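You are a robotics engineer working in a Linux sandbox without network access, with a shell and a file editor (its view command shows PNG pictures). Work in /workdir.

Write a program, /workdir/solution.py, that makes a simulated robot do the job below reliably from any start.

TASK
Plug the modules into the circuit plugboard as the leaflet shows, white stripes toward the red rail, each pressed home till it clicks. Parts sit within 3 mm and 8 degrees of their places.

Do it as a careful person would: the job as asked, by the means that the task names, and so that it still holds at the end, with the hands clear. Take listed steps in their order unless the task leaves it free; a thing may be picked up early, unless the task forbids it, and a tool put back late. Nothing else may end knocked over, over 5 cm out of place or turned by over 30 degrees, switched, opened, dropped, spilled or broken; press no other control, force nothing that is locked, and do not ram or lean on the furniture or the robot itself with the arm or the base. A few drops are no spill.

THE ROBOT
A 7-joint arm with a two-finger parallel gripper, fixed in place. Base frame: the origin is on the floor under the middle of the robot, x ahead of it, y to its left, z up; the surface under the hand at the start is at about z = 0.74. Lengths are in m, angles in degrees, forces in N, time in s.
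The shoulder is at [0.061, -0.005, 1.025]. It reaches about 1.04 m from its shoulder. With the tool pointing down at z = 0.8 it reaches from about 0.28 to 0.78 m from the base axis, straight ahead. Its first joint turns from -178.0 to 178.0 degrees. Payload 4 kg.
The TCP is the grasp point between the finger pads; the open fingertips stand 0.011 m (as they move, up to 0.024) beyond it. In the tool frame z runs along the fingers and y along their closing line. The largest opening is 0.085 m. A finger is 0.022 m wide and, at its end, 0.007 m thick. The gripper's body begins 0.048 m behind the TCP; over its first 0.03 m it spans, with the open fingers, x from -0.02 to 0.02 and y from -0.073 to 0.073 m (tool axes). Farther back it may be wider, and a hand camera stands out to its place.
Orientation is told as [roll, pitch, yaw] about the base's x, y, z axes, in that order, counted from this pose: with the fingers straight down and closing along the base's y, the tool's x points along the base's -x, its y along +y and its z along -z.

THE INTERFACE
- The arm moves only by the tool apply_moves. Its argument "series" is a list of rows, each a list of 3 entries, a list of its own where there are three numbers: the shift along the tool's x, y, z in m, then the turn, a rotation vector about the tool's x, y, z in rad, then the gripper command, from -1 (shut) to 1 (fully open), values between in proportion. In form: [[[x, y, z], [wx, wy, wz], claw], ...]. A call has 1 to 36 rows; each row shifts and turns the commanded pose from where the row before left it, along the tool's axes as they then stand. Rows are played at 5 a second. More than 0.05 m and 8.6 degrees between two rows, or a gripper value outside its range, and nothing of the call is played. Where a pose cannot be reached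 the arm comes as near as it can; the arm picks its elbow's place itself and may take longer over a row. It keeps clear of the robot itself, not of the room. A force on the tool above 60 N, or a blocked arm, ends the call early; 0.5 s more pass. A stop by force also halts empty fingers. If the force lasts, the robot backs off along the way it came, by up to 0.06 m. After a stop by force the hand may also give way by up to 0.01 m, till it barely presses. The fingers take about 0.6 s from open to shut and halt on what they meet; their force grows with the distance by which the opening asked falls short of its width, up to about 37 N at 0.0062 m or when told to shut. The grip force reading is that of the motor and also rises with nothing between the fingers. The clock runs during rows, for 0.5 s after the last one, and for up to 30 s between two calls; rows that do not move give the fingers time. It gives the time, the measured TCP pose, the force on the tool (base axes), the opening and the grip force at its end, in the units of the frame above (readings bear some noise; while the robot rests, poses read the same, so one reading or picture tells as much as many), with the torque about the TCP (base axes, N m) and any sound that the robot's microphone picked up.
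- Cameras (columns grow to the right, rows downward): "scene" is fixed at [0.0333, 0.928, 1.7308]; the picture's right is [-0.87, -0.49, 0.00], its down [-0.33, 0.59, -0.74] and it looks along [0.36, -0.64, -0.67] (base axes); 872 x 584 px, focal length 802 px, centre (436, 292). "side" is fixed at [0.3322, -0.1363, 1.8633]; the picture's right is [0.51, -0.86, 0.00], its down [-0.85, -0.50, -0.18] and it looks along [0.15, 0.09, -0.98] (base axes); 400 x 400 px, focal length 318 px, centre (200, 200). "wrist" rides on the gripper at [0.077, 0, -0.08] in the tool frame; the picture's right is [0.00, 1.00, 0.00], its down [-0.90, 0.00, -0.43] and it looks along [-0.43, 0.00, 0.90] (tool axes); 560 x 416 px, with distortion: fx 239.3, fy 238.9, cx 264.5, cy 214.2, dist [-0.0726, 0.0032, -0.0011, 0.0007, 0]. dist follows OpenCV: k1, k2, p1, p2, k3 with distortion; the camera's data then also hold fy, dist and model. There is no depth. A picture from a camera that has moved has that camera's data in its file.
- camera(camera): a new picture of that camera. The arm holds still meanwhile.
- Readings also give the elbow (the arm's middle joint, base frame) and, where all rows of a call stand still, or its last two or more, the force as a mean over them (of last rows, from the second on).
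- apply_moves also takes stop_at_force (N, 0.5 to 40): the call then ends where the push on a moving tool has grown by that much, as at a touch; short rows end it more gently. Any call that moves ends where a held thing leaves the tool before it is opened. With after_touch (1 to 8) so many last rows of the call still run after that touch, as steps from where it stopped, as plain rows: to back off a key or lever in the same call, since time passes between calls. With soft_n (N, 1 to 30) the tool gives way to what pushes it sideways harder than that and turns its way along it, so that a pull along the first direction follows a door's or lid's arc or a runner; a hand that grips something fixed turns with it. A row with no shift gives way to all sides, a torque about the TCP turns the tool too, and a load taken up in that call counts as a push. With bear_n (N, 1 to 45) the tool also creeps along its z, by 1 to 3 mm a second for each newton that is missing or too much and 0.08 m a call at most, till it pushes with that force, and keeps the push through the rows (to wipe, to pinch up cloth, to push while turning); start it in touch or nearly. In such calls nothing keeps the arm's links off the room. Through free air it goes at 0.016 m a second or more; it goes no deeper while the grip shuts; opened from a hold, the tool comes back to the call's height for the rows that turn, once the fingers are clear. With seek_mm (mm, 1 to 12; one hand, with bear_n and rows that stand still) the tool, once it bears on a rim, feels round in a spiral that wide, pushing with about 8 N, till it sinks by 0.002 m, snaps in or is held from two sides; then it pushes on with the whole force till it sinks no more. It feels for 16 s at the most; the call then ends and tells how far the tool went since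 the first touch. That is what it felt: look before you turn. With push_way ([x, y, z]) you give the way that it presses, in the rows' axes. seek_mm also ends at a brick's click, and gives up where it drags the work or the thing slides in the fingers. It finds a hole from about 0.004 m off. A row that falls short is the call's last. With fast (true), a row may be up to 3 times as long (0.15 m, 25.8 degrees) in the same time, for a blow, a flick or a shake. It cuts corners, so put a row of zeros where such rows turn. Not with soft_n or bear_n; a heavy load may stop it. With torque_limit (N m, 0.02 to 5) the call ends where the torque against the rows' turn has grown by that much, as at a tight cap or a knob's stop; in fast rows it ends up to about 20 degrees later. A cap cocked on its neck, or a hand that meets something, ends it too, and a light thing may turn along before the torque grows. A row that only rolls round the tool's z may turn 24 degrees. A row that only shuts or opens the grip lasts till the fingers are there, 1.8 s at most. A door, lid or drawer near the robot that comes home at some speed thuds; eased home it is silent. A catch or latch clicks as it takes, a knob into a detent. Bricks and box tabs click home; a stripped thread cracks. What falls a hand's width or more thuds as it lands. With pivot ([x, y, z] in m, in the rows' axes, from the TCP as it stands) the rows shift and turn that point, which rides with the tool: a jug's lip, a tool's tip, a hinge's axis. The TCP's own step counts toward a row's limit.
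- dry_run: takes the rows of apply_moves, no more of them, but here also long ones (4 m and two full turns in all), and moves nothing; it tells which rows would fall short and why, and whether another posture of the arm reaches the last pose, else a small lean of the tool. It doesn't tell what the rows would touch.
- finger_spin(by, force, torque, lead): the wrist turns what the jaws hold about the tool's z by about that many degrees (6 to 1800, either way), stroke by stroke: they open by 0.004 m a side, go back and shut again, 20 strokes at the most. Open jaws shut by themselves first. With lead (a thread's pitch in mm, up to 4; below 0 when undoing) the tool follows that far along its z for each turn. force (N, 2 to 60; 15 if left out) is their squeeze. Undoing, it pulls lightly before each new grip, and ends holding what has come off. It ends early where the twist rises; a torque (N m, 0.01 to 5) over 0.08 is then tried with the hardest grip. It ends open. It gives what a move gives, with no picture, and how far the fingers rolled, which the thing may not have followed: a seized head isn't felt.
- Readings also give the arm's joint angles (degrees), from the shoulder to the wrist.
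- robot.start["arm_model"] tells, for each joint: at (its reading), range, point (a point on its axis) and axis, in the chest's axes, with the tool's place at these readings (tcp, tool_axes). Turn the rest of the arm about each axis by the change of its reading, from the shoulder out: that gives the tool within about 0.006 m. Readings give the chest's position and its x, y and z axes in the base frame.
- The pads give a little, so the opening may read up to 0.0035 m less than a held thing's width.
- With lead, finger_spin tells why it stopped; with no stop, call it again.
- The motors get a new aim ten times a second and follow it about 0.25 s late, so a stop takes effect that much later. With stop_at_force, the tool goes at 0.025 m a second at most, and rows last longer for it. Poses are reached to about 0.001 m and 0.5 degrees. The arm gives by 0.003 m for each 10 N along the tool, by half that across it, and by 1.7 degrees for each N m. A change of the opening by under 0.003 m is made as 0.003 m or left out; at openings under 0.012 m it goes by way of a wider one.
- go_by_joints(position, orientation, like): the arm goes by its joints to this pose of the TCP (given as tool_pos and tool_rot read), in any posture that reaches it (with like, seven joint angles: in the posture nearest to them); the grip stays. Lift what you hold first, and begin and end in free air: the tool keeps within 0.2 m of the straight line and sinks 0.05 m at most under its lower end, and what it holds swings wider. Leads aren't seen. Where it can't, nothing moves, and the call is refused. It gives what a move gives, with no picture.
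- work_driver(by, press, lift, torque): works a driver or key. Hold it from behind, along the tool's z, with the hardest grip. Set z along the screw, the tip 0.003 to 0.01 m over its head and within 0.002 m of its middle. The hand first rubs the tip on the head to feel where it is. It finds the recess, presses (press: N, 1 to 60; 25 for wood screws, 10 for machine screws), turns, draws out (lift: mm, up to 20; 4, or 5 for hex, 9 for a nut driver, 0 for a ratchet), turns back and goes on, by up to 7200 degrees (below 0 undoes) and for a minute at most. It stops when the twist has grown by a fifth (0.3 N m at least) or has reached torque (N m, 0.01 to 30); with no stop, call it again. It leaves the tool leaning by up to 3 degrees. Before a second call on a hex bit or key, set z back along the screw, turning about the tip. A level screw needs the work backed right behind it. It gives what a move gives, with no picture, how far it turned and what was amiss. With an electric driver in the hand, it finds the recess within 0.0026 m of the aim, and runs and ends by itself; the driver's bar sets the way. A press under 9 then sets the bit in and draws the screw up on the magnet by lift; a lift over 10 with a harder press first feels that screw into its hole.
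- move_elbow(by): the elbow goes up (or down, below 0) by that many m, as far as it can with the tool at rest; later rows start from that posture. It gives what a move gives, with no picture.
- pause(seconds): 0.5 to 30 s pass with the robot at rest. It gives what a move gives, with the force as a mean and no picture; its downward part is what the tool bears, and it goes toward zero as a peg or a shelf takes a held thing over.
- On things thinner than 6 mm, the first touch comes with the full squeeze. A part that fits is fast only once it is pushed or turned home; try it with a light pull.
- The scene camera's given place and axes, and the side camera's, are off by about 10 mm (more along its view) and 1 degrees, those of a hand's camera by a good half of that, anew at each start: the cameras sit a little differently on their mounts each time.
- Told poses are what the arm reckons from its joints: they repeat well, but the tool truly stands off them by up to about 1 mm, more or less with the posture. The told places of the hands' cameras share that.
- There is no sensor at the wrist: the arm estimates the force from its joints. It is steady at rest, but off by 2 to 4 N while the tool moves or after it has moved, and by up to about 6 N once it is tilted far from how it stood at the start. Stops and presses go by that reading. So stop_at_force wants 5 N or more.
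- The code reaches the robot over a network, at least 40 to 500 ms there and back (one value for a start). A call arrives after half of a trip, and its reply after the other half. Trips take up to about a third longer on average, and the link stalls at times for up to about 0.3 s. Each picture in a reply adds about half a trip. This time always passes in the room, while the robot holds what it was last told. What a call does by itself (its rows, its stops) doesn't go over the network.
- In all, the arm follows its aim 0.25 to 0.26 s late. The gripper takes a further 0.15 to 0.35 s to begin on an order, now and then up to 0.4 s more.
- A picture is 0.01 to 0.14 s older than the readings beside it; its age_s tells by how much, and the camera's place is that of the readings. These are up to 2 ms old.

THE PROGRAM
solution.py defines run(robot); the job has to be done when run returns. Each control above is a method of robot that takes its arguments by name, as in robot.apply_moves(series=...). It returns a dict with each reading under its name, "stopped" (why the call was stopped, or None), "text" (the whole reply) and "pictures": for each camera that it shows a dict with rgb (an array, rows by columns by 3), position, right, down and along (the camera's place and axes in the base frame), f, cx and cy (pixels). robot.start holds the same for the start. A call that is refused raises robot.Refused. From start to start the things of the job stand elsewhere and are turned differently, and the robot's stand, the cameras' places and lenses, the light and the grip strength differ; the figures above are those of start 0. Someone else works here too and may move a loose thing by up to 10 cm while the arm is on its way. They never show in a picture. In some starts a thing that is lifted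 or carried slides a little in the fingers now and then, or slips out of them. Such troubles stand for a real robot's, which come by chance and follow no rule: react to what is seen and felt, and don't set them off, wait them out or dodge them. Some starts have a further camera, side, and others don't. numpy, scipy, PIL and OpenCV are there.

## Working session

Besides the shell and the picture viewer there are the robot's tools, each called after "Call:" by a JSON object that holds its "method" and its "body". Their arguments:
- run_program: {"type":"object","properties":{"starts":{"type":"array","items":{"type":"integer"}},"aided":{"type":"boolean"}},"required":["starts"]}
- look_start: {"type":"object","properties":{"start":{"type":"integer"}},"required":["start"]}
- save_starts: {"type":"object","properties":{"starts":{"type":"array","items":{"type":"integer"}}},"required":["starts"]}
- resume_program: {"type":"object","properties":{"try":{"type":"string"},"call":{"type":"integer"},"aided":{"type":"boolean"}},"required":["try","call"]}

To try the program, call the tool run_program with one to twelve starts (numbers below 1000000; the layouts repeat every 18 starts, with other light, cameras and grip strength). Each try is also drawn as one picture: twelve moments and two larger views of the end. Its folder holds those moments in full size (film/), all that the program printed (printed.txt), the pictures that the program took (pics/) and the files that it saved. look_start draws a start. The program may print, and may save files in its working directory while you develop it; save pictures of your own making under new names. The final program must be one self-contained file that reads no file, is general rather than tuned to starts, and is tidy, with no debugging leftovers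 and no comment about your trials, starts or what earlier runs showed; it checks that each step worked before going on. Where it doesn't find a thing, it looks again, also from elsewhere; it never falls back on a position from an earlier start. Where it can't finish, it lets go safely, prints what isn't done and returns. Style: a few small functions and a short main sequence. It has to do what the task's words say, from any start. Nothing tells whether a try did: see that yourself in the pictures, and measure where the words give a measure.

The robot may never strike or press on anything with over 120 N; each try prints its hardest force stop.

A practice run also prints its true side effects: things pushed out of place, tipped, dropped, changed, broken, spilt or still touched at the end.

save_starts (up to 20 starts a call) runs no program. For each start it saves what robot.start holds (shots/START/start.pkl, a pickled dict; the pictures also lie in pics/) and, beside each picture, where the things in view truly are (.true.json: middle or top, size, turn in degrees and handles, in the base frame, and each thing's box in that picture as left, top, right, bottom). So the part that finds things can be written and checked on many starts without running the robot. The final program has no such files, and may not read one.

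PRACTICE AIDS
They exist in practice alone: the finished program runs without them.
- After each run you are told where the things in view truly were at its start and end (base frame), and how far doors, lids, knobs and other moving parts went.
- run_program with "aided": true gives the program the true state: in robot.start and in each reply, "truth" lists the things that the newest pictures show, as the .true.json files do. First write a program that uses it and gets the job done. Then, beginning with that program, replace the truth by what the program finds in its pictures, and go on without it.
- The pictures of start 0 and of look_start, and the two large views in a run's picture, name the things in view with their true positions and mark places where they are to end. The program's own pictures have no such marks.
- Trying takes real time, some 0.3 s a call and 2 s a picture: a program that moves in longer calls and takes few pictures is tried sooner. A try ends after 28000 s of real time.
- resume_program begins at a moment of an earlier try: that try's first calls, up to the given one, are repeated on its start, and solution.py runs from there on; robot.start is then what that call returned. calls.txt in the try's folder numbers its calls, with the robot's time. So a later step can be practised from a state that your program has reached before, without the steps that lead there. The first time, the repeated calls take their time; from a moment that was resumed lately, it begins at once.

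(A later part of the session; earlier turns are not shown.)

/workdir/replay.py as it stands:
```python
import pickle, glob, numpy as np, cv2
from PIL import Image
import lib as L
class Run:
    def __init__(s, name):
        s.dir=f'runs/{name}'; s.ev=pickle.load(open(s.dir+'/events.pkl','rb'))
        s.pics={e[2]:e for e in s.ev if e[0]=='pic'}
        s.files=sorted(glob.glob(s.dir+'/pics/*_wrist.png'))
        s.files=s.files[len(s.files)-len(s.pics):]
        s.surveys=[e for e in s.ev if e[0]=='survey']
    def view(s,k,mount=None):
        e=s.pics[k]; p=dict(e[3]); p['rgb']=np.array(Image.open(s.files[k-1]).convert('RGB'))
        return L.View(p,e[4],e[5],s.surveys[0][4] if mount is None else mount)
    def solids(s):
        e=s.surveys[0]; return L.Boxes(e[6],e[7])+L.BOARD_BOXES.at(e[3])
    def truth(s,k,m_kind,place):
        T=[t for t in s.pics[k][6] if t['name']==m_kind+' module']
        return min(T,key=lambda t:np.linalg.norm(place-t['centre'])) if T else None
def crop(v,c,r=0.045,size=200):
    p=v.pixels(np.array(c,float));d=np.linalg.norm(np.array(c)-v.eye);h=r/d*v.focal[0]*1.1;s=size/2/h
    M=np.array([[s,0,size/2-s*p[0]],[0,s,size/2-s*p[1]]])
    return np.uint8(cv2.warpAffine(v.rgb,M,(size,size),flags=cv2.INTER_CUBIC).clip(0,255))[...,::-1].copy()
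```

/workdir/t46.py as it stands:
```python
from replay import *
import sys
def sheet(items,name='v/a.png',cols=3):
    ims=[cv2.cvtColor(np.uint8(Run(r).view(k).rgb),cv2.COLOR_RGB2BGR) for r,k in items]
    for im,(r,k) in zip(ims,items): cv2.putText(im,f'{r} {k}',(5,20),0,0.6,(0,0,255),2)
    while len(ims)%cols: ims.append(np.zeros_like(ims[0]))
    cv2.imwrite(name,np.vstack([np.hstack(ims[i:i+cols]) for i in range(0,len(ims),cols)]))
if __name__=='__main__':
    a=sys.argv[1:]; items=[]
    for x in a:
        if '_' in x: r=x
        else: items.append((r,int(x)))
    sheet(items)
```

```bash
cd /workdir && grep -n "step 10" -A60 runs/021_start64/log.txt | cut -c1-260 | head -130
```

```text
194:plug_in call 365 ======== step 10 beige resistor t=554
195-measure calls 365-371 pics 85-86 cpu 0.8 beige resistor [ 0.4972 -0.1031  0.7522] yaw 63 tilt 96 ERR [-0.5  0.2  0.7] -8 1 ev [90, 90] off slot [-101.9 -121.3  -27.4]
196-take call 371 w0.038 flaw 1.5 L6 at [ 0.4983 -0.1009  0.7763]
197-    375 t566 7 {'stop_at_force': 8} [ 0.4989 -0.1011  0.7764] F [0.2, -0.9, 1.2] gap 0.0525 0.1   
198-    376 t568 2 {} [ 0.4989 -0.1011  0.7765] F [0.4, -0.9, 1.2] gap 0.038 40.2   
199-    377 t570 5 {} [ 0.4986 -0.1008  0.8122] F [-0.3, -0.3, 0.8] gap 0.038 39.6   
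200-take calls 371-377 pics 87-87 cpu 0.0 ev [88]
201-put call 377 goal [0.38   0.0261 0.751 ] tilt 90 L0 tool [0.38   0.0261 0.7753]
202-    379 t577 34 {} [0.3807 0.0262 0.811 ] F [0.5, -1.2, 1.8] gap 0.038 39.9   
203-    380 t579 6 {'stop_at_force': 12} [0.3803 0.0257 0.7842] F [0.9, 0.7, 0.4] gap 0.038 39.5   
204-    381 t581 6 {'stop_at_force': 6} [0.3808 0.0257 0.7811] F [1.5, 1.4, 0.6] gap 0.038 39.9 stopped in row 5: the force on the tool changed by as much as was asked; the commanded pose now lies on the ro  
205-    382 t582 2 {} [0.3808 0.0257 0.7811] F [1.3, 1.7, 0.9] gap 0.052 0.1   
206-    385 t585 2 {} [0.38   0.0441 0.8417] F [0.3, -0.9, -0.2] gap 0.0853 0.1   
207-measure calls 383-389 pics 88-89 cpu 0.6 beige resistor [0.3805 0.0241 0.7506] yaw 51 tilt 90 ERR [ 0.5  0.1 -0.4] -39 -0 ev [83, 82] off slot [-219.3    6.2  -29. ]
208-take call 389 w0.038 flaw 1.3 L30 at [0.3805 0.0104 0.7684]
209-    393 t596 7 {'stop_at_force': 8} [0.3808 0.01   0.768 ] F [2.3, -0.4, 1.1] gap 0.0525 0.2   
210-    394 t598 2 {} [0.3809 0.01   0.7683] F [2.2, -0.3, 1.4] gap 0.038 39.8   
211-    395 t600 5 {} [0.3802 0.0104 0.8032] F [2.3, -0.7, 1.0] gap 0.038 39.9   
212-take calls 389-395 pics 90-90 cpu 0.0 ev [77]
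213-put call 395 goal [0.5998 0.0179 0.7796] tilt 0 L60 tool [0.6    0.0001 0.7933]
214-    397 t608 34 {} [ 0.6001 -0.0003  0.8281] F [1.8, -1.6, 2.1] gap 0.038 39.7   
215-measure_in_hand calls 397-398 pics 91-91 cpu 0.1 slid [-0.8 -0.   0.8] 0.1 board moved [0. 0. 0.] [0.5998 0.0178 0.8133] yaw -89 tilt 0 ERR [-0.2  0.8 -0.7] -0 -1
216-    399 t609 3 {'stop_at_force': 12} [ 0.6003 -0.0007  0.8135] F [3.3, -0.9, 0.7] gap 0.038 39.5   
217-    400 t611 10 {'stop_at_force': 6} [0.6004 0.0007 0.8043] F [2.5, -0.3, 2.5] gap 0.038 39.7 stopped in row 8: the force on the tool changed by as much as was asked; the commanded pose now lies on the ro  
218-    401 t615 3 {'bear_n': 42, 'seek_mm': 4} [ 0.6    -0.0004  0.793 ] F [0.3, -0.9, 3.4] gap 0.038 39.7 stopped in row 3: it sank and bears again, or is held from two sides; the commanded pose is now the measured o snap [-0.0002, -0.0007, -0.0108]
219-    402 t616 2 {} [ 0.6003 -0.0009  0.7927] F [3.2, 0.1, 2.3] gap 0.0429 0.0   
220-measure calls 403-409 pics 92-93 cpu 0.8 beige resistor [0.5996 0.0178 0.7797] yaw -89 tilt 0 ERR [-0.4 -0.2 -0.3] 0 -1 ev [100, 105] off slot [ 0.4 -0.2  0.1]
221-plug_in call 409 ======== step 11 link t=623
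222-    411 t625 2 {} [ 0.5809 -0.103   0.8447] F [1.1, 0.1, 2.2] gap 0.0853 0.2   
223-measure calls 409-415 pics 94-95 cpu 0.7 link [ 0.5793 -0.1311  0.7595] yaw 89 tilt 82 ERR [-0.5  0.3 -1.3] -1 1 ev [83, 77] off slot [ -78.1 -150.1  -20.1]
224-take call 415 w0.038 flaw 4.7 L15 at [ 0.5741 -0.1326  0.7874]
225-    419 t634 7 {'stop_at_force': 8} [ 0.5743 -0.1326  0.787 ] F [0.8, -0.2, 0.9] gap 0.046 0.1   
226-    420 t637 2 {} [ 0.5744 -0.1327  0.7874] F [0.9, -0.2, 1.7] gap 0.0385 39.9   
227-    421 t638 5 {} [ 0.5741 -0.1329  0.8223] F [-0.2, -0.2, 0.5] gap 0.0385 39.6   
228-take calls 415-421 pics 96-96 cpu 0.0 ev [81]
229-put call 421 goal [0.38   0.0763 0.751 ] tilt 90 L20 tool [0.38   0.0832 0.7786]
230-    423 t642 14 {} [0.3801 0.0829 0.8145] F [-3.0, -0.9, 2.4] gap 0.0385 39.7   
231-    424 t644 6 {'stop_at_force': 12} [0.38   0.0828 0.7868] F [-1.6, -0.3, 1.0] gap 0.0385 39.5   
232-    425 t645 6 {'stop_at_force': 6} [0.38   0.0832 0.7782] F [-2.2, -1.1, 5.0] gap 0.0385 39.6   
233-    426 t647 2 {} [0.3802 0.0833 0.7766] F [-1.5, 0.5, 1.5] gap 0.052 0.1   
234-    429 t650 2 {} [0.3799 0.0755 0.833 ] F [-2.9, -0.4, 1.2] gap 0.0848 0.0   
235-measure calls 427-433 pics 97-98 cpu 0.6 link [0.3798 0.0764 0.7501] yaw 30 tilt 90 ERR [-0.2 -0.1 -0.9] -60 0 ev [95, 96] off slot [-277.7   57.5  -29.4]
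236-take call 433 w0.038 flaw 1.3 L30 at [0.3799 0.0902 0.7679]
237-    437 t660 7 {'stop_at_force': 8} [0.3796 0.0896 0.7677] F [-2.8, 0.7, 0.2] gap 0.052 0.0   
238-    438 t662 2 {} [0.3796 0.0897 0.768 ] F [-2.8, 0.7, 0.6] gap 0.038 39.8   
239-    439 t664 5 {} [0.3799 0.0902 0.8026] F [-2.4, 0.8, -0.9] gap 0.038 39.5   
240-take calls 433-439 pics 99-99 cpu 0.0 ev [83]
241-put call 439 goal [0.6575 0.0189 0.7796] tilt 0 L60 tool [0.6577 0.0011 0.7933]
242-    441 t669 22 {} [0.6581 0.0011 0.827 ] F [2.7, -1.3, 1.0] gap 0.038 39.6   
243-measure_in_hand calls 441-442 pics 100-100 cpu 0.1 slid [-0.8 -0.   3.2] 2.3 board moved [0. 0. 0.] [0.6578 0.0213 0.811 ] yaw -89 tilt 2 ERR [-0.2  1.1 -2.5] -0 1
244-    443 t670 3 {'stop_at_force': 12} [ 0.658  -0.0014  0.8126] F [3.3, 0.1, 2.3] gap 0.038 39.7   
245-    444 t672 10 {'stop_at_force': 6} [ 0.6581 -0.0025  0.8033] F [3.4, -0.7, 3.9] gap 0.038 39.9 stopped in row 9: the force on the tool changed by as much as was asked; the commanded pose now lies on the ro  
246-    445 t690 3 {'bear_n': 42, 'seek_mm': 4} [ 0.6572 -0.0058  0.7937] F [4.7, -4.9, 38.6] gap 0.038 39.2   [-0.0007, -0.0033, -0.0091]
247-measure_in_hand calls 445-446 pics 101-101 cpu 0.1 slid [ 0.6 -0.  -0.3] 4.5 board moved [0. 0. 0.] [0.657  0.0172 0.7829] yaw -89 tilt 5 ERR [-0.   1.7 -2.6] -0 -2
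248-    447 t692 2 {} [ 0.6576 -0.0057  0.7937] F [1.9, 0.0, 0.2] gap 0.0429 0.1   
249-measure calls 448-454 pics 102-103 cpu 0.7 link [0.648  0.0162 0.7876] yaw -91 tilt 11 ERR [ 0.  -0.2 -0.8] 0 0 ev [108, 115] off slot [-9.5 -2.8  8.1]
250-take call 454 w0.022 flaw 0.4 L11 at [0.6445 0.0174 0.8069]
251-    458 t706 8 {'stop_at_force': 8} [0.6443 0.0174 0.8068] F [0.3, -0.6, 1.9] gap 0.0364 0.1   
252-    459 t707 2 {} [0.6442 0.0175 0.807 ] F [0.2, -0.6, 2.2] gap 0.0221 40.0   
253-    460 t709 5 {} [0.6438 0.018  0.8419] F [0.3, 0.0, 2.3] gap 0.0221 39.7   
254-take calls 454-460 pics 104-104 cpu 0.1 ev [34]
```

```bash
cd /workdir && python3 t46.py 021_start56 165 166 167 170 171 172 && cat src/p5_fit.py
```

```text
# ---------------------------------------------------------------- measuring a module

# A body's redness and blueness, their spreads along and across the hue, and its range of brightness.
COLOURS = {
    "link": (0.05, 0.02, 0.15, 0.05, -4.0, -1.1), "fuse": (0.01, 0.0, 0.05, 0.025, -0.08, 1.0),
    "beige resistor": (0.145, -0.235, 0.055, 0.02, -0.35, 0.3), "blue resistor": (-0.29, 0.45, 0.15, 0.1, -1.2, 0.3),
    "diode": (0.3, 0.42, 0.14, 0.08, -1.3, 0.3), "red lamp": (0.85, -0.08, 0.2, 0.08, -1.0, 0.3),
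    "yellow lamp": (0.17, -0.82, 0.2, 0.05, -0.7, 0.4), "green lamp": (-0.5, -0.41, 0.18, 0.09, -1.3, 0.3),
    "orange lamp": (0.56, -0.56, 0.13, 0.05, -0.6, 0.4),
}
STRIPE_COLOUR = (0.02, -0.02, 0.12, 0.08, -0.4, 1.0)
STRIPE_SPAN, ROUNDING = (0.0108, 0.0162), 0.0002
TOP_PARTS = {"link": (0.012, 0.0013), "fuse": (0.011, 0.0028), "resistor": (0.008, 0.0031), "diode": (0.0055, 0.002)}
PATCH_CELL, PATCH_SIZE = 0.0005, 192
ALIKE_TURNS = pose(turn(np.outer(np.arange(4) * np.pi / 2, (0, 1, 0)))[:, None] @ turn([0 * UP, np.pi * UP])).reshape(8, 4, 4)


def striped(kind):
    return kind == "diode" or kind.endswith("lamp")


def same_turns(kind):
    """The turns that leave a module as it was."""
    return ALIKE_TURNS[:1 if striped(kind) else 2]


def likeness(shade, colour, shadow=0.0):
    """From 0 to 1: how well each pixel's tones match a colour that may lie in so deep a shadow."""
    red, blue, along, across, darkest, lightest = colour
    x, y = unit(np.float32([red, blue]) if np.hypot(red, blue) > 0.1 else np.float32([1, -1]))
    red, blue, light = shade[..., 0] - red, shade[..., 1] - blue, shade[..., 2]
    off = (((red * x + blue * y) / along) ** 2 + ((blue * x - red * y) / across) ** 2
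           + ((light - np.clip(light, darkest - shadow, lightest)) / 0.12) ** 2)
    return 1 / (1 + (off / 4) ** 2)


def local_black(shade):
    """A link's colour in a patch, where it may shine or lie in a shadow: that of the darkest grey area of its size."""
    middle, hue = shade[36:-36, 36:-36], COLOURS["link"][:5]
    greys = np.where((likeness(middle, (*hue, 0)) > 0.5) & (middle[..., 2] > -3), middle[..., 2], 0)
    return *hue, np.clip(np.sort(greys, None)[round(0.0006 / PATCH_CELL ** 2)], -1.3, -0.8)


@dataclass
class Sketch:
    """What a module shows, as samples of lines (point, step, sideways offset) and of faces (point, area vector)."""
    lines: np.ndarray
    faces: np.ndarray
    white: np.ndarray


def line_samples(a, b, radius=0.0):
    """Samples of an edge, or of both outlines of a rod."""
    count = max(1, round(np.linalg.norm(np.subtract(b, a)) / (0.003 if radius else 0.0055)))
    step = np.subtract(b, a) / count
    return [[*(a + step * (k + 0.5)), *step, offset] for k in range(count) for offset in {-radius, radius}]


def detail_lines(kind):
    """The pins, the part on top and the borders of the stripe."""
    rods = [((0, y, -0.011), (0, y, -0.022), 0.0018) for y in (-PIN_PITCH / 2, PIN_PITCH / 2)]
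    if kind.endswith("lamp"):
        rods.append(((0, 0, 0.011), (0, 0, 0.017), 0.0045))
    else:
        half, radius = TOP_PARTS[kind.split()[-1]]
        rods.append(((0, -half, 0.0115), (0, half, 0.0115), radius))
    if kind.endswith("resistor"):
        rods += [((-0.002, y, 0.014), (0.002, y, 0.014), 0.0009) for y in (-0.0039, 0, 0.0039)]
        rods += [((0, side * 0.009, 0.0115), (0, side * 0.014, 0.0115), 0.0007) for side in (-1, 1)]
    if striped(kind):
        for y in STRIPE_SPAN:
            bends = [(-BODY[0], y, -0.002), (-BODY[0], y, BODY[2]), (BODY[0], y, BODY[2]), (BODY[0], y, -0.002)]
            rods += [(a, b, 0.0) for a, b in zip(bends, bends[1:])]
    return [row for rod in rods for row in line_samples(*rod)]


@functools.cache
def sketch(kind=None):
    """The sketch of a kind of module, or of the bare body."""
    corners = grid(*[(-1, 1)] * 3) * (BODY - ROUNDING)
    lines = [row for a, b in itertools.combinations(corners, 2) if (a != b).sum() == 1 for row in line_samples(a, b)]
    counts, faces = np.array([3, 7, 3] if kind else [2, 4, 2]), []
    for axis, side in itertools.product(range(3), (-1, 1)):
        ticks = [[side] if k == axis else (np.arange(n) + 0.5) * 2 / n - 1 for k, n in enumerate(counts)]
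        area = np.prod(np.delete(2 * BODY / counts, axis))
        faces += [[*point, *(np.eye(3)[axis] * side * area)] for point in grid(*ticks) * BODY]
    faces = np.array(faces)
    white = bool(kind and striped(kind)) & (faces[:, 1] > 0.01) & (faces[:, 2] > -0.002) & (faces[:, 4] == 0)
    faces[white, 1] = (faces[white, 1] + 2 * np.mean(STRIPE_SPAN)) / 3
    return Sketch(np.float32(lines + (detail_lines(kind) if kind else [])), np.float32(faces), white)


class Patch:
    """The part of a view around a point, redrawn as if the camera had aimed at it, with what a fit reads."""

    def __init__(self, view, target, kind, white, obstacles, in_hand=False):
        self.eye, self.distance = view.eye, np.linalg.norm(target - view.eye)
        along = unit(target - view.eye)
        right = unit(np.cross(view.frame[:3, 1], along))
        self.axes = np.column_stack([right, np.cross(along, right), along])
        ticks = (np.arange(PATCH_SIZE) - PATCH_SIZE / 2) * PATCH_CELL
        plane = target + ticks[None, :, None] * self.axes[:, 0] + ticks[:, None, None] * self.axes[:, 1]
        shade = sample(tones(view, white), view.pixels(plane))
        fronts = plane[::4, ::4] + (view.eye - plane[::4, ::4]) * 0.012 / self.distance
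        free = np.float32(~obstacles.pierced(view.eye, fronts.reshape(-1, 3))).reshape(fronts.shape[:2])
        unhidden = np.ones(view.rgb.shape[:2], np.float32) if in_hand else view.unhidden()
        self.seen = (sample(unhidden, view.pixels(plane)) > 0.99) * cv2.resize(free, shade.shape[:2])
        dx, dy = [cv2.Sobel(shade * np.float32([2, 2, 1]), -1, *order, scale=1 / 8) for order in ((1, 0), (0, 1))]
        energy = cv2.GaussianBlur((dx * dx + dy * dy).sum(2), (0, 0), 3) + 0.012 ** 2
        grain = np.dstack([(dy * dy - dx * dx).sum(2), -2 * (dx * dy).sum(2)]) / energy[..., None]
        colour = local_black(shade) if kind == "link" else COLOURS[kind]
        body, stripe = likeness(shade, colour), likeness(shade, STRIPE_COLOUR)
        foreign = 1 - likeness(shade, colour, shadow=0.7)
        self.maps = np.dstack([grain / 2, 0.65 * body - 0.35 * foreign, stripe - body]) * self.seen[..., None]
        self.maps, self.blurred = np.float32(self.maps), {}

    def project(self, frames, points):
        local = (points @ np.float32(np.swapaxes(frames[:, :3, :3], 1, 2) @ self.axes)
                 + np.float32((frames[:, None, :3, 3] - self.eye) @ self.axes))
        return (local[..., 0] + 1j * local[..., 1]) * (np.float32(self.distance / PATCH_CELL) / local[..., 2])

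    def read(self, places, blur):
        if blur not in self.blurred:
            gain = np.float32([max(1, blur / 0.0009)] * 2 + [1, 1])
            self.blurred[blur] = cv2.GaussianBlur(self.maps, (0, 0), blur / PATCH_CELL) * gain
        return sample(self.blurred[blur], np.stack([places.real, places.imag], -1) + PATCH_SIZE / 2)

    def score(self, frames, drawing, blur, common=0.0):
        """How well the picture shows the sketch at each pose: about the mm of line that are confirmed.

        The more common the body's colour is in its surroundings, the less it counts.
        """
        lines, faces = drawing.lines, drawing.faces
        eyes = np.float32(np.einsum("nij,ni->nj", frames[:, :3, :3], self.eye - frames[:, :3, 3]))[:, None]
        way = 1 / (eyes - lines[:, :3] + 1e-12)
        middle, reach = -lines[:, :3] * way, np.float32(BODY - ROUNDING - 1e-4) * abs(way)
        enter, leave = middle - reach, middle + reach
        enter = np.maximum(np.maximum(enter[..., 0], enter[..., 1]), enter[..., 2])
        leave = np.minimum(np.minimum(leave[..., 0], leave[..., 1]), leave[..., 2])
        places = self.project(frames, lines[:, :3])
        steps = self.project(frames, lines[:, :3] + lines[:, 3:6]) - places
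        length = abs(steps) + 1e-6
        heading = steps / length
        values = self.read(places + 1j * heading * lines[:, 6] / PATCH_CELL, blur)
        heading *= heading
        along = values[..., 0] * heading.real + values[..., 1] * heading.imag - 0.15 * (lines[:, 6] != 0)
        total = (along * length * ((enter > leave) | (leave < 0))).sum(1) * PATCH_CELL * 1000
        areas = np.maximum(eyes[:, 0] @ faces[:, 3:].T - (faces[:, :3] * faces[:, 3:]).sum(1), 0) / self.distance
        values = self.read(self.project(frames, faces[:, :3]), blur)
        return total + (np.where(drawing.white, values[..., 3], values[..., 2] - common) * areas).sum(1) * 1.2e5


@functools.cache
def all_attitudes():
    """Rotations that cover the ways a bare body can lie, its alike turns taken as one."""
    count = np.arange(110) + 0.5
    slope, bearing = np.arccos(count / len(count)), count * np.pi * (3 - 5 ** 0.5)
    angles = [(b, s, spin) for b, s in zip(bearing, slope) for spin in np.radians(range(0, 90, 15))]
    return Rotation.from_euler("ZXZ", angles).as_matrix() @ turn([np.pi / 2, 0, 0])


def distinct(frames, scores, count, turns):
    """The best poses that differ from each other by more than one of the turns, and their scores."""
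    order, kept = np.argsort(-scores), []
    while len(order) and len(kept) < count:
        kept.append(order[0])
        distance, angle = apart(frames[order, None], frames[order[0]] @ turns)
        order = order[((distance > 0.003) | (angle > 14)).all(1)]
    return frames[kept], scores[kept]


def levelled(frames):
    """The frames, each tilted about its upper face till that lies level."""
    axes = frames[np.arange(len(frames)), :3, abs(frames[:, 2, :3]).argmax(1)]
    axes = axes * np.sign(axes[:, 2:])
    return pose(turn(np.cross(axes, UP)) @ frames[:, :3, :3], frames[:, :3, 3] + (axes - UP) * BODY[2])


def fit_module(patches, kind, target, solids):
    """Poses of a module near the target that the patches bear out, the best first, and their scores."""
    solids, probes = solids.near(target, 0.05), grid((-1, 0, 1), (-1, 1), (-1, 0, 1)) * BODY
    common = 0.3 if kind == "link" else 0.0

    def scorer(drawing, blur):
        def score(frames):
            depths = solids.depths(carry(frames, probes).reshape(-1, 3)).max(0, initial=0).reshape(len(frames), -1)
            sunk = np.maximum(depths - 0.0015, 0).sum(1)
            level = np.exp((abs(frames[:, 2, :3]).max(1) - 1) / 0.0004)
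            return sum(patch.score(frames, drawing, blur, common) - 1.5e3 * sunk + 6 * level for patch in patches)
        return score

    ticks = (-0.012, -0.006, 0, 0.006, 0.012)
    frames = pose(all_attitudes()[:, None], target + grid(ticks, ticks, (-0.008, 0, 0.008))[1::2]).reshape(-1, 4, 4)
    scores = np.concatenate([scorer(sketch(), 0.002)(part) for part in np.array_split(frames, 24)])
    frames = frames[np.argsort(-scores)[:160]]
    frames, _ = distinct(*climb(scorer(sketch(), 0.0014), frames, 0.003, 0.15, 7, 12), 24, ALIKE_TURNS)
    frames, _ = distinct(*climb(scorer(sketch(), 0.0008), frames, 0.0015, 0.08, 8, 16), 5, ALIKE_TURNS)
    frames = (frames[:, None] @ ALIKE_TURNS).reshape(-1, 4, 4)
    frames, _ = distinct(*climb(scorer(sketch(kind), 0.0006), frames, 0.001, 0.07, 7, 12), 5, same_turns(kind))
    frames = np.concatenate([frames, levelled(frames[:2])])
    return distinct(*climb(scorer(sketch(kind), 0.0004), frames, 0.0006, 0.04, 14, 32), 5, same_turns(kind))


def evidence(patches, kind, frame):
    """How surely a module lies at a pose: it has to fit, and fit worse when shifted, as a mere strip would not."""
    ways = unit(frame[:3, :3].T[abs(frame[2, :3]) < 0.8] * (0.008, 0.008, 0)) * 0.008
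    shifts = np.concatenate([ways, -ways])[:, None] + grid(*[(-0.0007, 0, 0.0007)] * 3)
    frames = shifted(frame, np.concatenate([[np.zeros(3)], *shifts]))
    scores = sum(patch.score(frames, sketch(kind), 0.0006) for patch in patches) / max(len(patches), 1)
    return min(scores[0] / 2, scores[0] - scores[1:].max()) if patches else 0


# ---------------------------------------------------------------- spotting modules

def blob_places(charts, cells):
    """Places, two cm or so apart, at which the charts show a blob of a module's size; the clearest first."""
    blobs = np.array([cv2.GaussianBlur(cv2.medianBlur(chart, 5), (0, 0), 1.2) - cv2.GaussianBlur(chart, (0, 0), 5)
                      for chart in charts])
    merits = blobs + 0.15 * (blobs == ndimage.maximum_filter(blobs, (5, 11, 11)))
    left, places = cells[blobs > 0.04][np.argsort(-merits[blobs > 0.04])], []
    while len(left) and len(places) < 300:
        places.append(left[0])
        left = left[np.linalg.norm((left - left[0])[:, :2], axis=1) > 0.018]
    return places


def spot_modules(views, white, board):
    """For each kind, the places where the views show its colour. On the white board, the fuse shows by its shades."""
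    cells = np.stack(np.broadcast_arrays(MAP_X[::2], MAP_Y[::2, None], np.reshape([0.012, 0.022, 0.031], (3, 1, 1))), -1)
    beyond = (abs((cells - board[:3, 3]) @ board[:3, :2]) - BOARD[:2] / 2).max(-1)
    aboard = beyond < 0
    cells[..., 2] += np.where(aboard, BOARD_TOP, TABLE_Z)
    total, weights = np.zeros(aboard.shape + (len(COLOURS),), np.float32), np.full(aboard.shape, 0.05, np.float32)
    for view in views:
        weight = ramp(unit(view.eye - cells)[..., 2], 0.65, 0.9)
        near = weight > 0
        pixels = view.pixels(cells[near])
        behind = view.eye + (cells[near] - view.eye) * 1.3
        weight[near] *= (sample(view.unhidden(), pixels) > 0.99) & (
            aboard[near] | ~BOARD_BOXES.at(board).grown(0.001).pierced(view.eye, behind))
        shade = sample(tones(view, white), pixels)
        total[near] += np.stack([likeness(shade, colour) for colour in COLOURS.values()], -1) * weight[near, None]
        weights += weight
    spots = {}
    for kind, charts in zip(COLOURS, np.moveaxis(total / weights[..., None], -1, 0).copy()):
        if kind == "fuse":
            charts[aboard] = (1 - charts[aboard]) / 2
        charts[(beyond < 0.009) & (beyond > -0.004)] = 0
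        spots[kind] = blob_places(charts, cells)
    return spots
```

View /workdir/v/a.png

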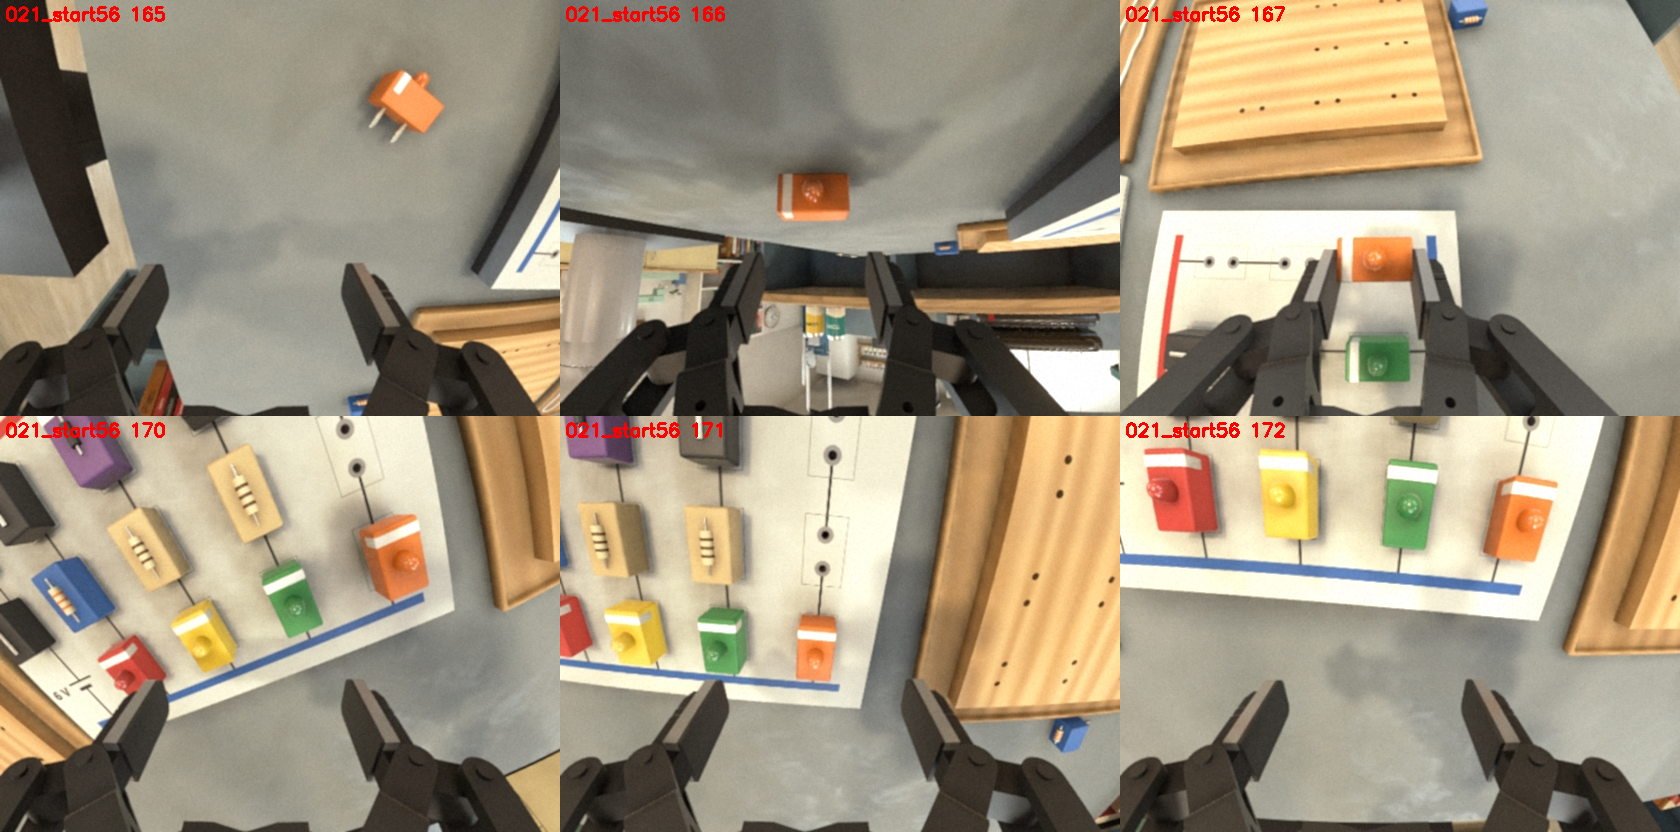

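```bash
cd /workdir && sed -n 254,345p runs/021_start64/log.txt | cut -c1-250
```

```text
take calls 454-460 pics 104-104 cpu 0.1 ev [34]
put call 460 goal [0.6575 0.0189 0.7796] tilt 0 L0 tool [0.6575 0.0189 0.7992]
    462 t710 3 {} [0.6573 0.0189 0.8341] F [-1.1, -0.3, 1.3] gap 0.0221 39.9   
measure_in_hand calls 462-463 pics 105-105 cpu 0.1 slid [-1.8 -0.   2.1] 2.4 board moved [0. 0. 0.] [0.6555 0.0189 0.8124] yaw -90 tilt 2 ERR [-2.3 -0.2 -2.1] 0 1
    464 t712 3 {'stop_at_force': 12} [0.6599 0.0196 0.8204] F [1.1, 1.2, 1.2] gap 0.0221 40.0   
    465 t714 10 {'stop_at_force': 6} [0.66   0.0194 0.8132] F [0.5, -0.3, 1.6] gap 0.0221 39.8 stopped in row 7: the force on the tool changed by as much as was asked; the commanded pose now lies on the ro  
    466 t731 3 {'bear_n': 42, 'seek_mm': 4} [0.6603 0.0199 0.813 ] F [0.4, -0.7, 7.9] gap 0.0221 40.1   [-0.0001, 0.0006, -0.0002]
measure_in_hand calls 466-467 pics 106-106 cpu 0.1 slid [-0.1  0.   0.2] 0.6 board moved [0. 0. 0.] [0.6577 0.0198 0.7912] yaw -90 tilt 0 ERR [-2.3  0.8 -2.3] 0 -1
    468 t732 2 {} [0.6582 0.0203 0.8282] F [1.5, 0.9, 1.3] gap 0.0221 39.7   
    470 t733 2 {} [0.6584 0.0191 0.8322] F [0.9, 0.3, 1.7] gap 0.0221 39.7   
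measure_in_hand calls 470-471 pics 107-107 cpu 0.1 slid [-0.7 -0.   0.3] 0.3 board moved [0. 0. 0.] [0.6551 0.0191 0.8101] yaw -89 tilt 0 ERR [-2.9  0.2 -3.4] 1 -1
    472 t735 3 {'stop_at_force': 12} [0.66   0.0194 0.8178] F [-0.6, -0.1, 0.7] gap 0.0221 39.6   
    473 t736 10 {'stop_at_force': 6} [0.66   0.0193 0.813 ] F [1.3, 0.8, 2.2] gap 0.0221 39.2 stopped in row 6: the force on the tool changed by as much as was asked; the commanded pose now lies on the ro  
    474 t754 3 {'bear_n': 42, 'seek_mm': 4} [0.6602 0.0196 0.8129] F [-0.3, -0.7, 7.4] gap 0.0221 39.8   [-0.0002, 0.0004, -0.0001]
measure_in_hand calls 474-475 pics 108-108 cpu 0.1 slid [ 0.3 -0.  -0.3] 0.2 board moved [0. 0. 0.] [0.6574 0.0196 0.7911] yaw -90 tilt 0 ERR [-2.6  0.6 -2.4] 0 -1
    476 t755 2 {} [0.6585 0.0192 0.8284] F [0.2, -0.9, -0.4] gap 0.0221 40.2   
    478 t756 2 {} [0.6604 0.0187 0.8328] F [0.9, -0.1, -0.6] gap 0.0221 39.5   
measure_in_hand calls 478-479 pics 109-109 cpu 0.1 slid [-0.1 -0.   0.3] 0.3 board moved [0. 0. 0.] [0.6573 0.0186 0.8107] yaw -89 tilt 0 ERR [-2.7  0.6 -2.8] -0 -1
    480 t758 3 {'stop_at_force': 12} [0.66   0.0183 0.8177] F [-0.5, -1.2, -1.1] gap 0.0221 39.9   
    481 t760 10 {'stop_at_force': 6} [0.6601 0.0185 0.8131] F [-0.7, -1.8, -0.4] gap 0.0221 39.4 stopped in row 6: the force on the tool changed by as much as was asked; the commanded pose now lies on the ro  
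    482 t777 3 {'bear_n': 42, 'seek_mm': 4} [0.6605 0.019  0.8129] F [1.3, -0.1, 7.9] gap 0.0221 40.1   [-0.0001, 0.0005, -0.0001]
measure_in_hand calls 482-483 pics 110-110 cpu 0.1 slid [-0.1  0.  -0.4] 0.0 board moved [0. 0. 0.] [0.6575 0.0189 0.7912] yaw -89 tilt 0 ERR [-2.4 -0.1 -2.3] 1 0
    484 t778 2 {} [0.6577 0.0179 0.8272] F [0.2, -1.0, -1.5] gap 0.0221 39.3   
    486 t779 2 {} [0.6611 0.0192 0.8365] F [-0.1, -0.4, -0.8] gap 0.0221 40.0   
measure_in_hand calls 486-487 pics 111-111 cpu 0.1 slid [0.1 0.  0.3] 0.6 board moved [0. 0. 0.] [0.6581 0.0191 0.8145] yaw -89 tilt 1 ERR [-2.9  0.1 -3. ] 1 -0
    488 t781 4 {'stop_at_force': 12} [0.6607 0.0187 0.8198] F [-0.6, -0.5, 2.1] gap 0.0221 39.1   
    489 t783 10 {'stop_at_force': 6} [0.661  0.0187 0.8131] F [0.2, -0.1, 2.2] gap 0.0221 39.4 stopped in row 8: the force on the tool changed by as much as was asked; the commanded pose now lies on the ro  
    490 t800 3 {'bear_n': 42, 'seek_mm': 4} [0.6613 0.0178 0.8129] F [0.3, 1.2, 7.4] gap 0.0221 39.4   [-0.0004, -0.0008, -0.0001]
measure_in_hand calls 490-491 pics 112-112 cpu 0.1 slid [-0.2 -0.  -0.2] 0.6 board moved [0. 0. 0.] [0.658  0.0179 0.7911] yaw -89 tilt 0 ERR [-3.  -0.1 -2.4] -0 -1
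    492 t801 2 {} [0.6585 0.0166 0.8273] F [1.3, -1.3, -0.3] gap 0.0221 39.8   
    494 t802 2 {} [0.6607 0.0187 0.8357] F [0.2, -1.6, 2.1] gap 0.0221 39.8   
measure_in_hand calls 494-495 pics 113-113 cpu 0.1 slid [-0.1  0.   0.4] 0.2 board moved [0. 0. 0.] [0.6572 0.0186 0.8136] yaw -90 tilt 0 ERR [-2.9  0.5 -2.9] 0 -1
    496 t804 4 {'stop_at_force': 12} [0.6615 0.0187 0.8205] F [0.3, -1.9, 0.7] gap 0.0221 39.5   
    497 t806 10 {'stop_at_force': 6} [0.662  0.0186 0.8132] F [0.1, -2.0, 0.8] gap 0.0221 39.5 stopped in row 7: the force on the tool changed by as much as was asked; the commanded pose now lies on the ro  
    498 t823 3 {'bear_n': 42, 'seek_mm': 4} [0.6617 0.0188 0.813 ] F [1.0, -1.4, 9.5] gap 0.0221 39.5   [-0.0001, 0.0002, -0.0001]
measure_in_hand calls 498-499 pics 114-114 cpu 0.1 slid [-0.  -0.  -0.3] 0.1 board moved [0. 0. 0.] [0.6585 0.0187 0.7912] yaw -90 tilt 0 ERR [-2.5  0.7 -2.3] 0 0
    500 t825 2 {} [0.6605 0.0196 0.8272] F [0.1, 0.3, 0.6] gap 0.0221 39.6   
  SETBACK in put call 500 pic 114: the link doesn't find its holes []
free_hand call 500 FREE HAND
    501 t826 2 {} [0.6603 0.0203 0.862 ] F [1.0, -0.7, -0.5] gap 0.0221 39.7   
    502 dry row 10, 11, 12, 13, 14, 15, 16, 17, 18 (row 10: joint 6 at its end (1 is at the shoulder); short by 
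    503 dry row 12, 13, 14, 15, 16, 17, 18, 19, 20, 22, 23 (row 12: joint 6 at its end (1 is at the shoulder); s
    504 dry row 11, 12, 13, 14, 15, 16, 17, 18, 19, 20, 21, 23, 24, 25, 26 (row 11: joint 6 at its end (1 is at 
    505 dry row 21, 22, 23, 24 (row 21: joint 6 at its end (1 is at the shoulder); short by 0.003 m and 1.0 degr
    506 dry row 24, 25, 26, 27, 30 (row 24: joint 6 at its end (1 is at the shoulder); short by 0.005 m and 3.0 
    507 dry row 24, 25, 26, 27 (row 24: joint 6 at its end (1 is at the shoulder); short by 0.009 m and 3.0 degr
    508 dry row 26, 27, 28, 29 (row 26: joint 6 at its end (1 is at the shoulder); short by 0.012 m and 5.0 degr
    509 dry row 26, 27, 28, 29 (row 26: joint 6 at its end (1 is at the shoulder); short by 0.032 m and 7.0 degr
    510 dry row 28, 29, 30, 31, 32 (row 28: joint 6 at its end (1 is at the shoulder); short by 0.014 m and 4.0 
    511 dry row 21, 23, 24, 25, 26, 27, 28, 29 (row 21: joint 4 at its end (1 is at the shoulder); short by 0.00
    512 dry row 24, 26, 27, 28, 29, 30, 31, 32, 34, 35 (row 24: joint 4 at its end (1 is at the shoulder); short
    514 t835 36 {} [0.3787 0.0552 0.8797] F [1.9, -0.6, 2.8] gap 0.0221 39.2   
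    515 t842 35 {} [0.3789 0.0551 0.795 ] F [2.3, -1.6, -0.3] gap 0.0221 40.0   
    516 t844 12 {'stop_at_force': 6} [0.3791 0.0553 0.7897] F [3.0, -0.1, 3.5] gap 0.0221 39.8 stopped in row 3: the force on the tool changed by as much as was asked; the commanded pose now lies on the ro  
    517 t845 2 {} [0.379  0.0554 0.7896] F [3.0, 0.2, 1.9] gap 0.0356 0.0   
survey calls 518-549 pics 115-124 cpu 12.1 board [0.5943 0.0737 0.7696] -90.5 mount [ 0.0021 -0.0043  0.0067] boxes 21 holes 11 modules 4/4
plug_in call 549 ======== step 11 link t=876
measure calls 549-555 pics 125-126 cpu 0.8 link [0.3793 0.0886 0.7606] yaw -0 tilt 60 ERR [ 0.3  0.4 -1.1] -0 1 ev [75, 58] off slot [-272.5   73.4  -18.9]
take call 555 w0.022 flaw 0.7 L40 at [0.3793 0.0746 0.7771]
    559 t902 8 {'stop_at_force': 8} [0.3792 0.075  0.7767] F [1.2, -0.1, 1.3] gap 0.0364 0.0   
    560 t903 2 {} [0.3792 0.075  0.7767] F [1.2, -0.2, 1.3] gap 0.0221 40.0   
    561 t905 5 {} [0.3791 0.0746 0.8113] F [3.4, 0.6, 0.4] gap 0.0221 39.4   
take calls 555-561 pics 127-127 cpu 0.1 ev [19]
put call 561 goal [0.6518 0.0151 0.7796] tilt 0 L20 tool [0.6444 0.0152 0.7999]
    563 t910 23 {} [0.6441 0.0147 0.8352] F [0.8, -0.2, 1.2] gap 0.0221 40.2   
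measure_in_hand calls 563-564 pics 128-128 cpu 0.1 slid [-1.2 -0.  -0.4] 0.2 board moved [0. 0. 0.] [0.6503 0.0146 0.8149] yaw 89 tilt 0 ERR [-0.6  0.6 -0.6] 0 -1
    565 t912 4 {'stop_at_force': 12} [0.6457 0.0151 0.8189] F [1.1, 0.2, 3.2] gap 0.0221 40.2   
    566 t914 10 {'stop_at_force': 6} [0.6451 0.015  0.8102] F [0.6, -1.3, 3.5] gap 0.0221 39.8 stopped in row 9: the force on the tool changed by as much as was asked; the commanded pose now lies on the ro  
    567 t922 3 {'bear_n': 42, 'seek_mm': 4} [0.6452 0.0154 0.7986] F [0.6, -2.2, 3.7] gap 0.0221 39.7 stopped in row 3: it sank and bears again, or is held from two sides; the commanded pose is now the measured o snap [0.0, 0.0005, -0.0115]
    568 t924 2 {} [0.6452 0.0154 0.7986] F [2.2, -1.4, 1.3] gap 0.0356 0.1   
measure calls 569-575 pics 129-130 cpu 0.8 link [0.6514 0.0152 0.7796] yaw 91 tilt 0 ERR [-0.6  0.2  0.1] 2 0 ev [77, 92] off slot [-0.   0.3  0. ]
plug_in call 575 ======== step 12 orange lamp t=930
measure calls 575-581 pics 131-132 cpu 0.8 orange lamp [0.6036 0.3938 0.7707] yaw -90 tilt 0 ERR [-0.4  0.8 -0.3] -0 0 ev [92, 91] off slot [ 68.6 435.9  -8.8]
take call 581 w0.022 flaw 0.4 L0 at [0.6036 0.3938 0.7903]
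    585 t941 7 {'stop_at_force': 8} [0.6045 0.3941 0.7896] F [1.2, -0.5, 2.3] gap 0.0364 0.1   
    586 t943 2 {} [0.6046 0.3941 0.7895] F [1.2, -0.6, 2.3] gap 0.0221 39.6   
    587 t945 5 {} [0.6038 0.3936 0.8235] F [-0.3, -1.8, 1.1] gap 0.0221 40.0   
take calls 581-587 pics 133-133 cpu 0.1 ev [64]
put call 587 goal [ 0.535  -0.0421  0.7796] tilt 0 L0 tool [ 0.535  -0.0421  0.7992]
    589 t950 21 {} [ 0.5337 -0.0427  0.8328] F [1.0, -0.5, 1.2] gap 0.0221 39.5   
measure_in_hand calls 589-590 pics 134-134 cpu 0.1 slid [-2.4 -0.   0.5] 0.1 board moved [ 0. -0.  0.] [ 0.5313 -0.0427  0.8127] yaw -91 tilt 0 ERR [-1.7  0.2 -1.3] 0 0
    591 t952 4 {'stop_at_force': 12} [ 0.5367 -0.0431  0.8182] F [0.3, 0.0, 0.2] gap 0.0221 40.0   
    592 t954 10 {'stop_at_force': 6} [ 0.5365 -0.0421  0.8093] F [1.1, -0.1, 3.6] gap 0.0221 40.0 stopped in row 8: the force on the tool changed by as much as was asked; the commanded pose now lies on the ro  
    593 t958 3 {'bear_n': 42, 'seek_mm': 4} [ 0.5363 -0.0419  0.7982] F [-2.1, -0.8, 1.5] gap 0.0221 39.8 stopped in row 3: it sank and bears again, or is held from two sides; the commanded pose is now the measured o snap [-0.0001, 0.0002, -0.0104]
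    594 t959 2 {} [ 0.537  -0.0422  0.7973] F [0.0, -0.1, 1.6] gap 0.0356 0.1   
measure calls 595-601 pics 135-136 cpu 0.9 orange lamp [ 0.536  -0.0417  0.779 ] yaw -90 tilt 0 ERR [ 0.   0.3 -1. ] 1 0 ev [96, 87] off slot [ 1.   0.4 -0.5]
plug_in call 601 ======== step 13 blue resistor t=965
measure calls 601-607 pics 137-138 cpu 0.8 blue resistor [0.5338 0.3938 0.7704] yaw 90 tilt 0 ERR [-0.2  0.8 -0.6] 0 0 ev [88, 79] off slot [-59.1 436.4  -9.2]
take call 607 w0.022 flaw 0.4 L0 at [0.5338 0.3938 0.79  ]
    611 t978 8 {'stop_at_force': 8} [0.5336 0.3937 0.7911] F [1.3, -0.9, -0.1] gap 0.0359 0.1   
    612 t980 2 {} [0.5335 0.3938 0.791 ] F [1.3, -0.9, 0.0] gap 0.0221 39.2   
    613 t982 5 {} [0.5336 0.3935 0.8256] F [1.5, -0.9, -1.7] gap 0.0221 40.1   
```

```bash
cd /workdir && ls runs/021_start56/pics | head -5; ls runs/021_start56/pics | grep -c wrist.png; ls runs/021_start56/pics | tail -3; ls runs/021_start64/pics | grep -c wrist.png; cat > t50.py <<'E'
from replay import *
import sys
R=Run(sys.argv[1]); kind=sys.argv[2]+' module'; p=np.array(eval(sys.argv[3]))
last=None;lb=None
for e in R.ev:
    if e[0]=='pic':
        t=[t for t in e[6] if t['name']==kind and np.linalg.norm(np.array(t['centre'][:2])-p)<0.02]
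        b=[t for t in e[6] if t['name']=='circuit plugboard']
        s=(t[0]['centre'],t[0]['yaw'],t[0].get('tilt')) if t else last
        sb=(b[0]['centre'],b[0]['yaw'],b[0].get('tilt')) if b else lb
        if s!=last or sb!=lb: print(e[1],e[2],s,sb)
        last=s;lb=sb
E
python3 t50.py 021_start64 "beige resistor" "(0.598,0.017)"; sed -n 345,420p runs/021_start64/log.txt | cut -c1-250
```

```text
000_scene.json
000_scene.png
000_side.json
000_side.png
000_wrist.json
250
991_wrist.png
997_wrist.json
997_wrist.png
149
3 1 None ([0.599, 0.077, 0.755], -89.0, 0)
291 68 None ([0.599, 0.076, 0.755], -89.0, 0)
398 91 ([0.6, 0.017, 0.809], -89.0, 1) ([0.599, 0.076, 0.755], -89.0, 0)
406 92 ([0.6, 0.018, 0.775], -89.0, 1) ([0.599, 0.076, 0.755], -89.0, 0)
446 101 ([0.599, 0.017, 0.775], -89.0, 0) ([0.598, 0.075, 0.755], -89.0, 0)
451 102 ([0.592, 0.015, 0.777], -91.0, 7) ([0.594, 0.073, 0.755], -91.0, 0)
467 106 ([0.592, 0.015, 0.777], -91.0, 6) ([0.594, 0.073, 0.755], -91.0, 0)
475 108 ([0.593, 0.015, 0.777], -91.0, 6) ([0.594, 0.073, 0.755], -91.0, 0)
    613 t982 5 {} [0.5336 0.3935 0.8256] F [1.5, -0.9, -1.7] gap 0.0221 40.1   
take calls 607-613 pics 139-139 cpu 0.1 ev [72]
put call 613 goal [ 0.593  -0.0426  0.7796] tilt 0 L0 tool [ 0.593  -0.0426  0.7992]
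    615 t988 30 {} [ 0.5937 -0.0428  0.8344] F [1.6, -1.0, 1.2] gap 0.0221 39.6   
measure_in_hand calls 615-616 pics 140-140 cpu 0.1 slid [-2.2  0.   2. ] 0.9 board moved [0. 0. 0.] [ 0.5915 -0.0429  0.8128] yaw -90 tilt 1 ERR [-1.4  0.1 -2.2] -0 1
    617 t990 3 {'stop_at_force': 12} [ 0.5963 -0.0423  0.8205] F [2.2, -1.2, 1.5] gap 0.0221 39.5   
    618 t992 10 {'stop_at_force': 6} [ 0.5965 -0.0423  0.814 ] F [0.3, -0.4, 2.0] gap 0.0221 40.2 stopped in row 6: the force on the tool changed by as much as was asked; the commanded pose now lies on the ro  
    619 t999 3 {'bear_n': 42, 'seek_mm': 4} [ 0.594  -0.0422  0.7996] F [-2.5, -0.6, 2.9] gap 0.0221 40.4 stopped in row 3: it sank and bears again, or is held from two sides; the commanded pose is now the measured o snap [-0.0026, 0.0002, -0.0146]
    620 t1001 2 {} [ 0.594  -0.0422  0.7996] F [-0.1, 0.1, 0.2] gap 0.0356 0.0   
    623 t1004 2 {} [ 0.5902 -0.0427  0.8275] F [-0.6, 0.5, 1.3] gap 0.0848 0.1   
measure calls 621-627 pics 141-142 cpu 0.9 blue resistor [ 0.5931 -0.0421  0.7793] yaw -90 tilt 0 ERR [ 0.1  0.9 -0.7] 1 0 ev [95, 103] off slot [ 0.2  0.5 -0.3]
plug_in call 627 ======== step 14 diode t=1006
measure calls 627-633 pics 143-144 cpu 0.8 diode [0.5336 0.4587 0.771 ] yaw -90 tilt 0 ERR [-0.4  0.7 -0. ] -0 0 ev [114, 117] off slot [-117.4  501.8   -8.6]
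take call 633 w0.022 flaw 0.4 L0 at [0.5336 0.4587 0.7906]
    637 t1019 7 {'stop_at_force': 8} [0.5335 0.459  0.79  ] F [0.5, -0.5, 2.0] gap 0.0364 0.1   
    638 t1021 2 {} [0.5335 0.4591 0.7903] F [0.4, -0.4, 2.4] gap 0.0221 39.7   
    639 t1023 5 {} [0.5334 0.4584 0.8254] F [-0.1, -1.4, 0.5] gap 0.0221 39.7   
take calls 633-639 pics 145-145 cpu 0.0 ev [98]
put call 639 goal [ 0.651  -0.043   0.7796] tilt 0 L0 tool [ 0.651  -0.043   0.7992]
    641 t1027 18 {} [ 0.6499 -0.0437  0.834 ] F [1.7, -1.5, 1.1] gap 0.0221 39.8   
measure_in_hand calls 641-642 pics 146-146 cpu 0.1 slid [-2.   0.   2.5] 0.2 board moved [0. 0. 0.] [ 0.6479 -0.0436  0.8119] yaw -91 tilt 0 ERR [-2.   0.4 -2.1] 0 0
    643 t1028 3 {'stop_at_force': 12} [ 0.6522 -0.0431  0.8198] F [0.5, -0.3, 0.5] gap 0.0221 40.0   
    644 t1031 10 {'stop_at_force': 6} [ 0.6519 -0.0427  0.8106] F [-0.9, 0.0, 1.4] gap 0.0221 39.1 stopped in row 9: the force on the tool changed by as much as was asked; the commanded pose now lies on the ro  
    645 t1040 3 {'bear_n': 42, 'seek_mm': 4} [ 0.6512 -0.0426  0.7983] F [-2.0, -0.5, 4.7] gap 0.0221 39.9 stopped in row 3: it sank and bears again, or is held from two sides; the commanded pose is now the measured o snap [-0.0005, 0.0003, -0.0115]
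    646 t1042 2 {} [ 0.6512 -0.0426  0.7982] F [0.2, -0.3, 1.7] gap 0.0356 0.0   
    649 t1045 2 {} [ 0.6477 -0.0426  0.8255] F [0.8, 0.6, 2.6] gap 0.0848 0.1   
measure calls 647-653 pics 147-148 cpu 0.8 diode [ 0.6513 -0.0426  0.7799] yaw -90 tilt 0 ERR [ 0.3  0.4 -0.1] 1 0 ev [109, 97] off slot [0.3 0.4 0.4]
free_hand call 653 FREE HAND
    654 t1049 2 {} [0.5727 0.0326 0.8609] F [0.9, -1.3, 2.2] gap 0.0848 0.2   
end 656 calls 148 pics 1050.5 s, cpu 99
```

```bash
cd /workdir && sed -i "s#s.files=sorted(glob.glob(s.dir+'/pics/\*_wrist.png'))#s.files=sorted(glob.glob(s.dir+'/pics/*_wrist.png'),key=lambda f:int(f.split('/')[-1].split('_')[0]))#" replay.py && grep -n "sorted" replay.py; sed -n 440,456p runs/021_start64/calls.txt | cut -c1-300; grep -n "limit" runs/021_start64/log.txt | cut -c1-250; ls runs/021_start64; python3 t46.py 021_start64 99 100 101 102 103 104
```

```text
8:        s.files=sorted(glob.glob(s.dir+'/pics/*_wrist.png'),key=lambda f:int(f.split('/')[-1].split('_')[0]))
440 663.7 s dry_run
441 668.7 s apply_moves
442 668.8 s camera
443 670.1 s apply_moves
444 672.5 s apply_moves
445 689.7 s apply_moves
446 689.8 s camera
447 692.4 s apply_moves
448 693.8 s apply_moves
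449 694.0 s dry_run
450 696.2 s apply_moves
451 696.3 s camera
452 696.5 s dry_run
453 699.9 s apply_moves
454 700.0 s camera
455 701.1 s dry_run
456 703.4 s apply_moves
105:    216 t329 20 {'bear_n': 45, 'soft_n': 3} [0.657  0.1359 0.8142] F [-1.3, -0.4, 1.6] gap 0.0125 0.0 stopped in row 5: the force on the tool passed its limit at 67 N (the readings are from after the stop); the c snap 
calls.txt
events.pkl
film
film.png
log.txt
pics
printed.txt
solution.py
```

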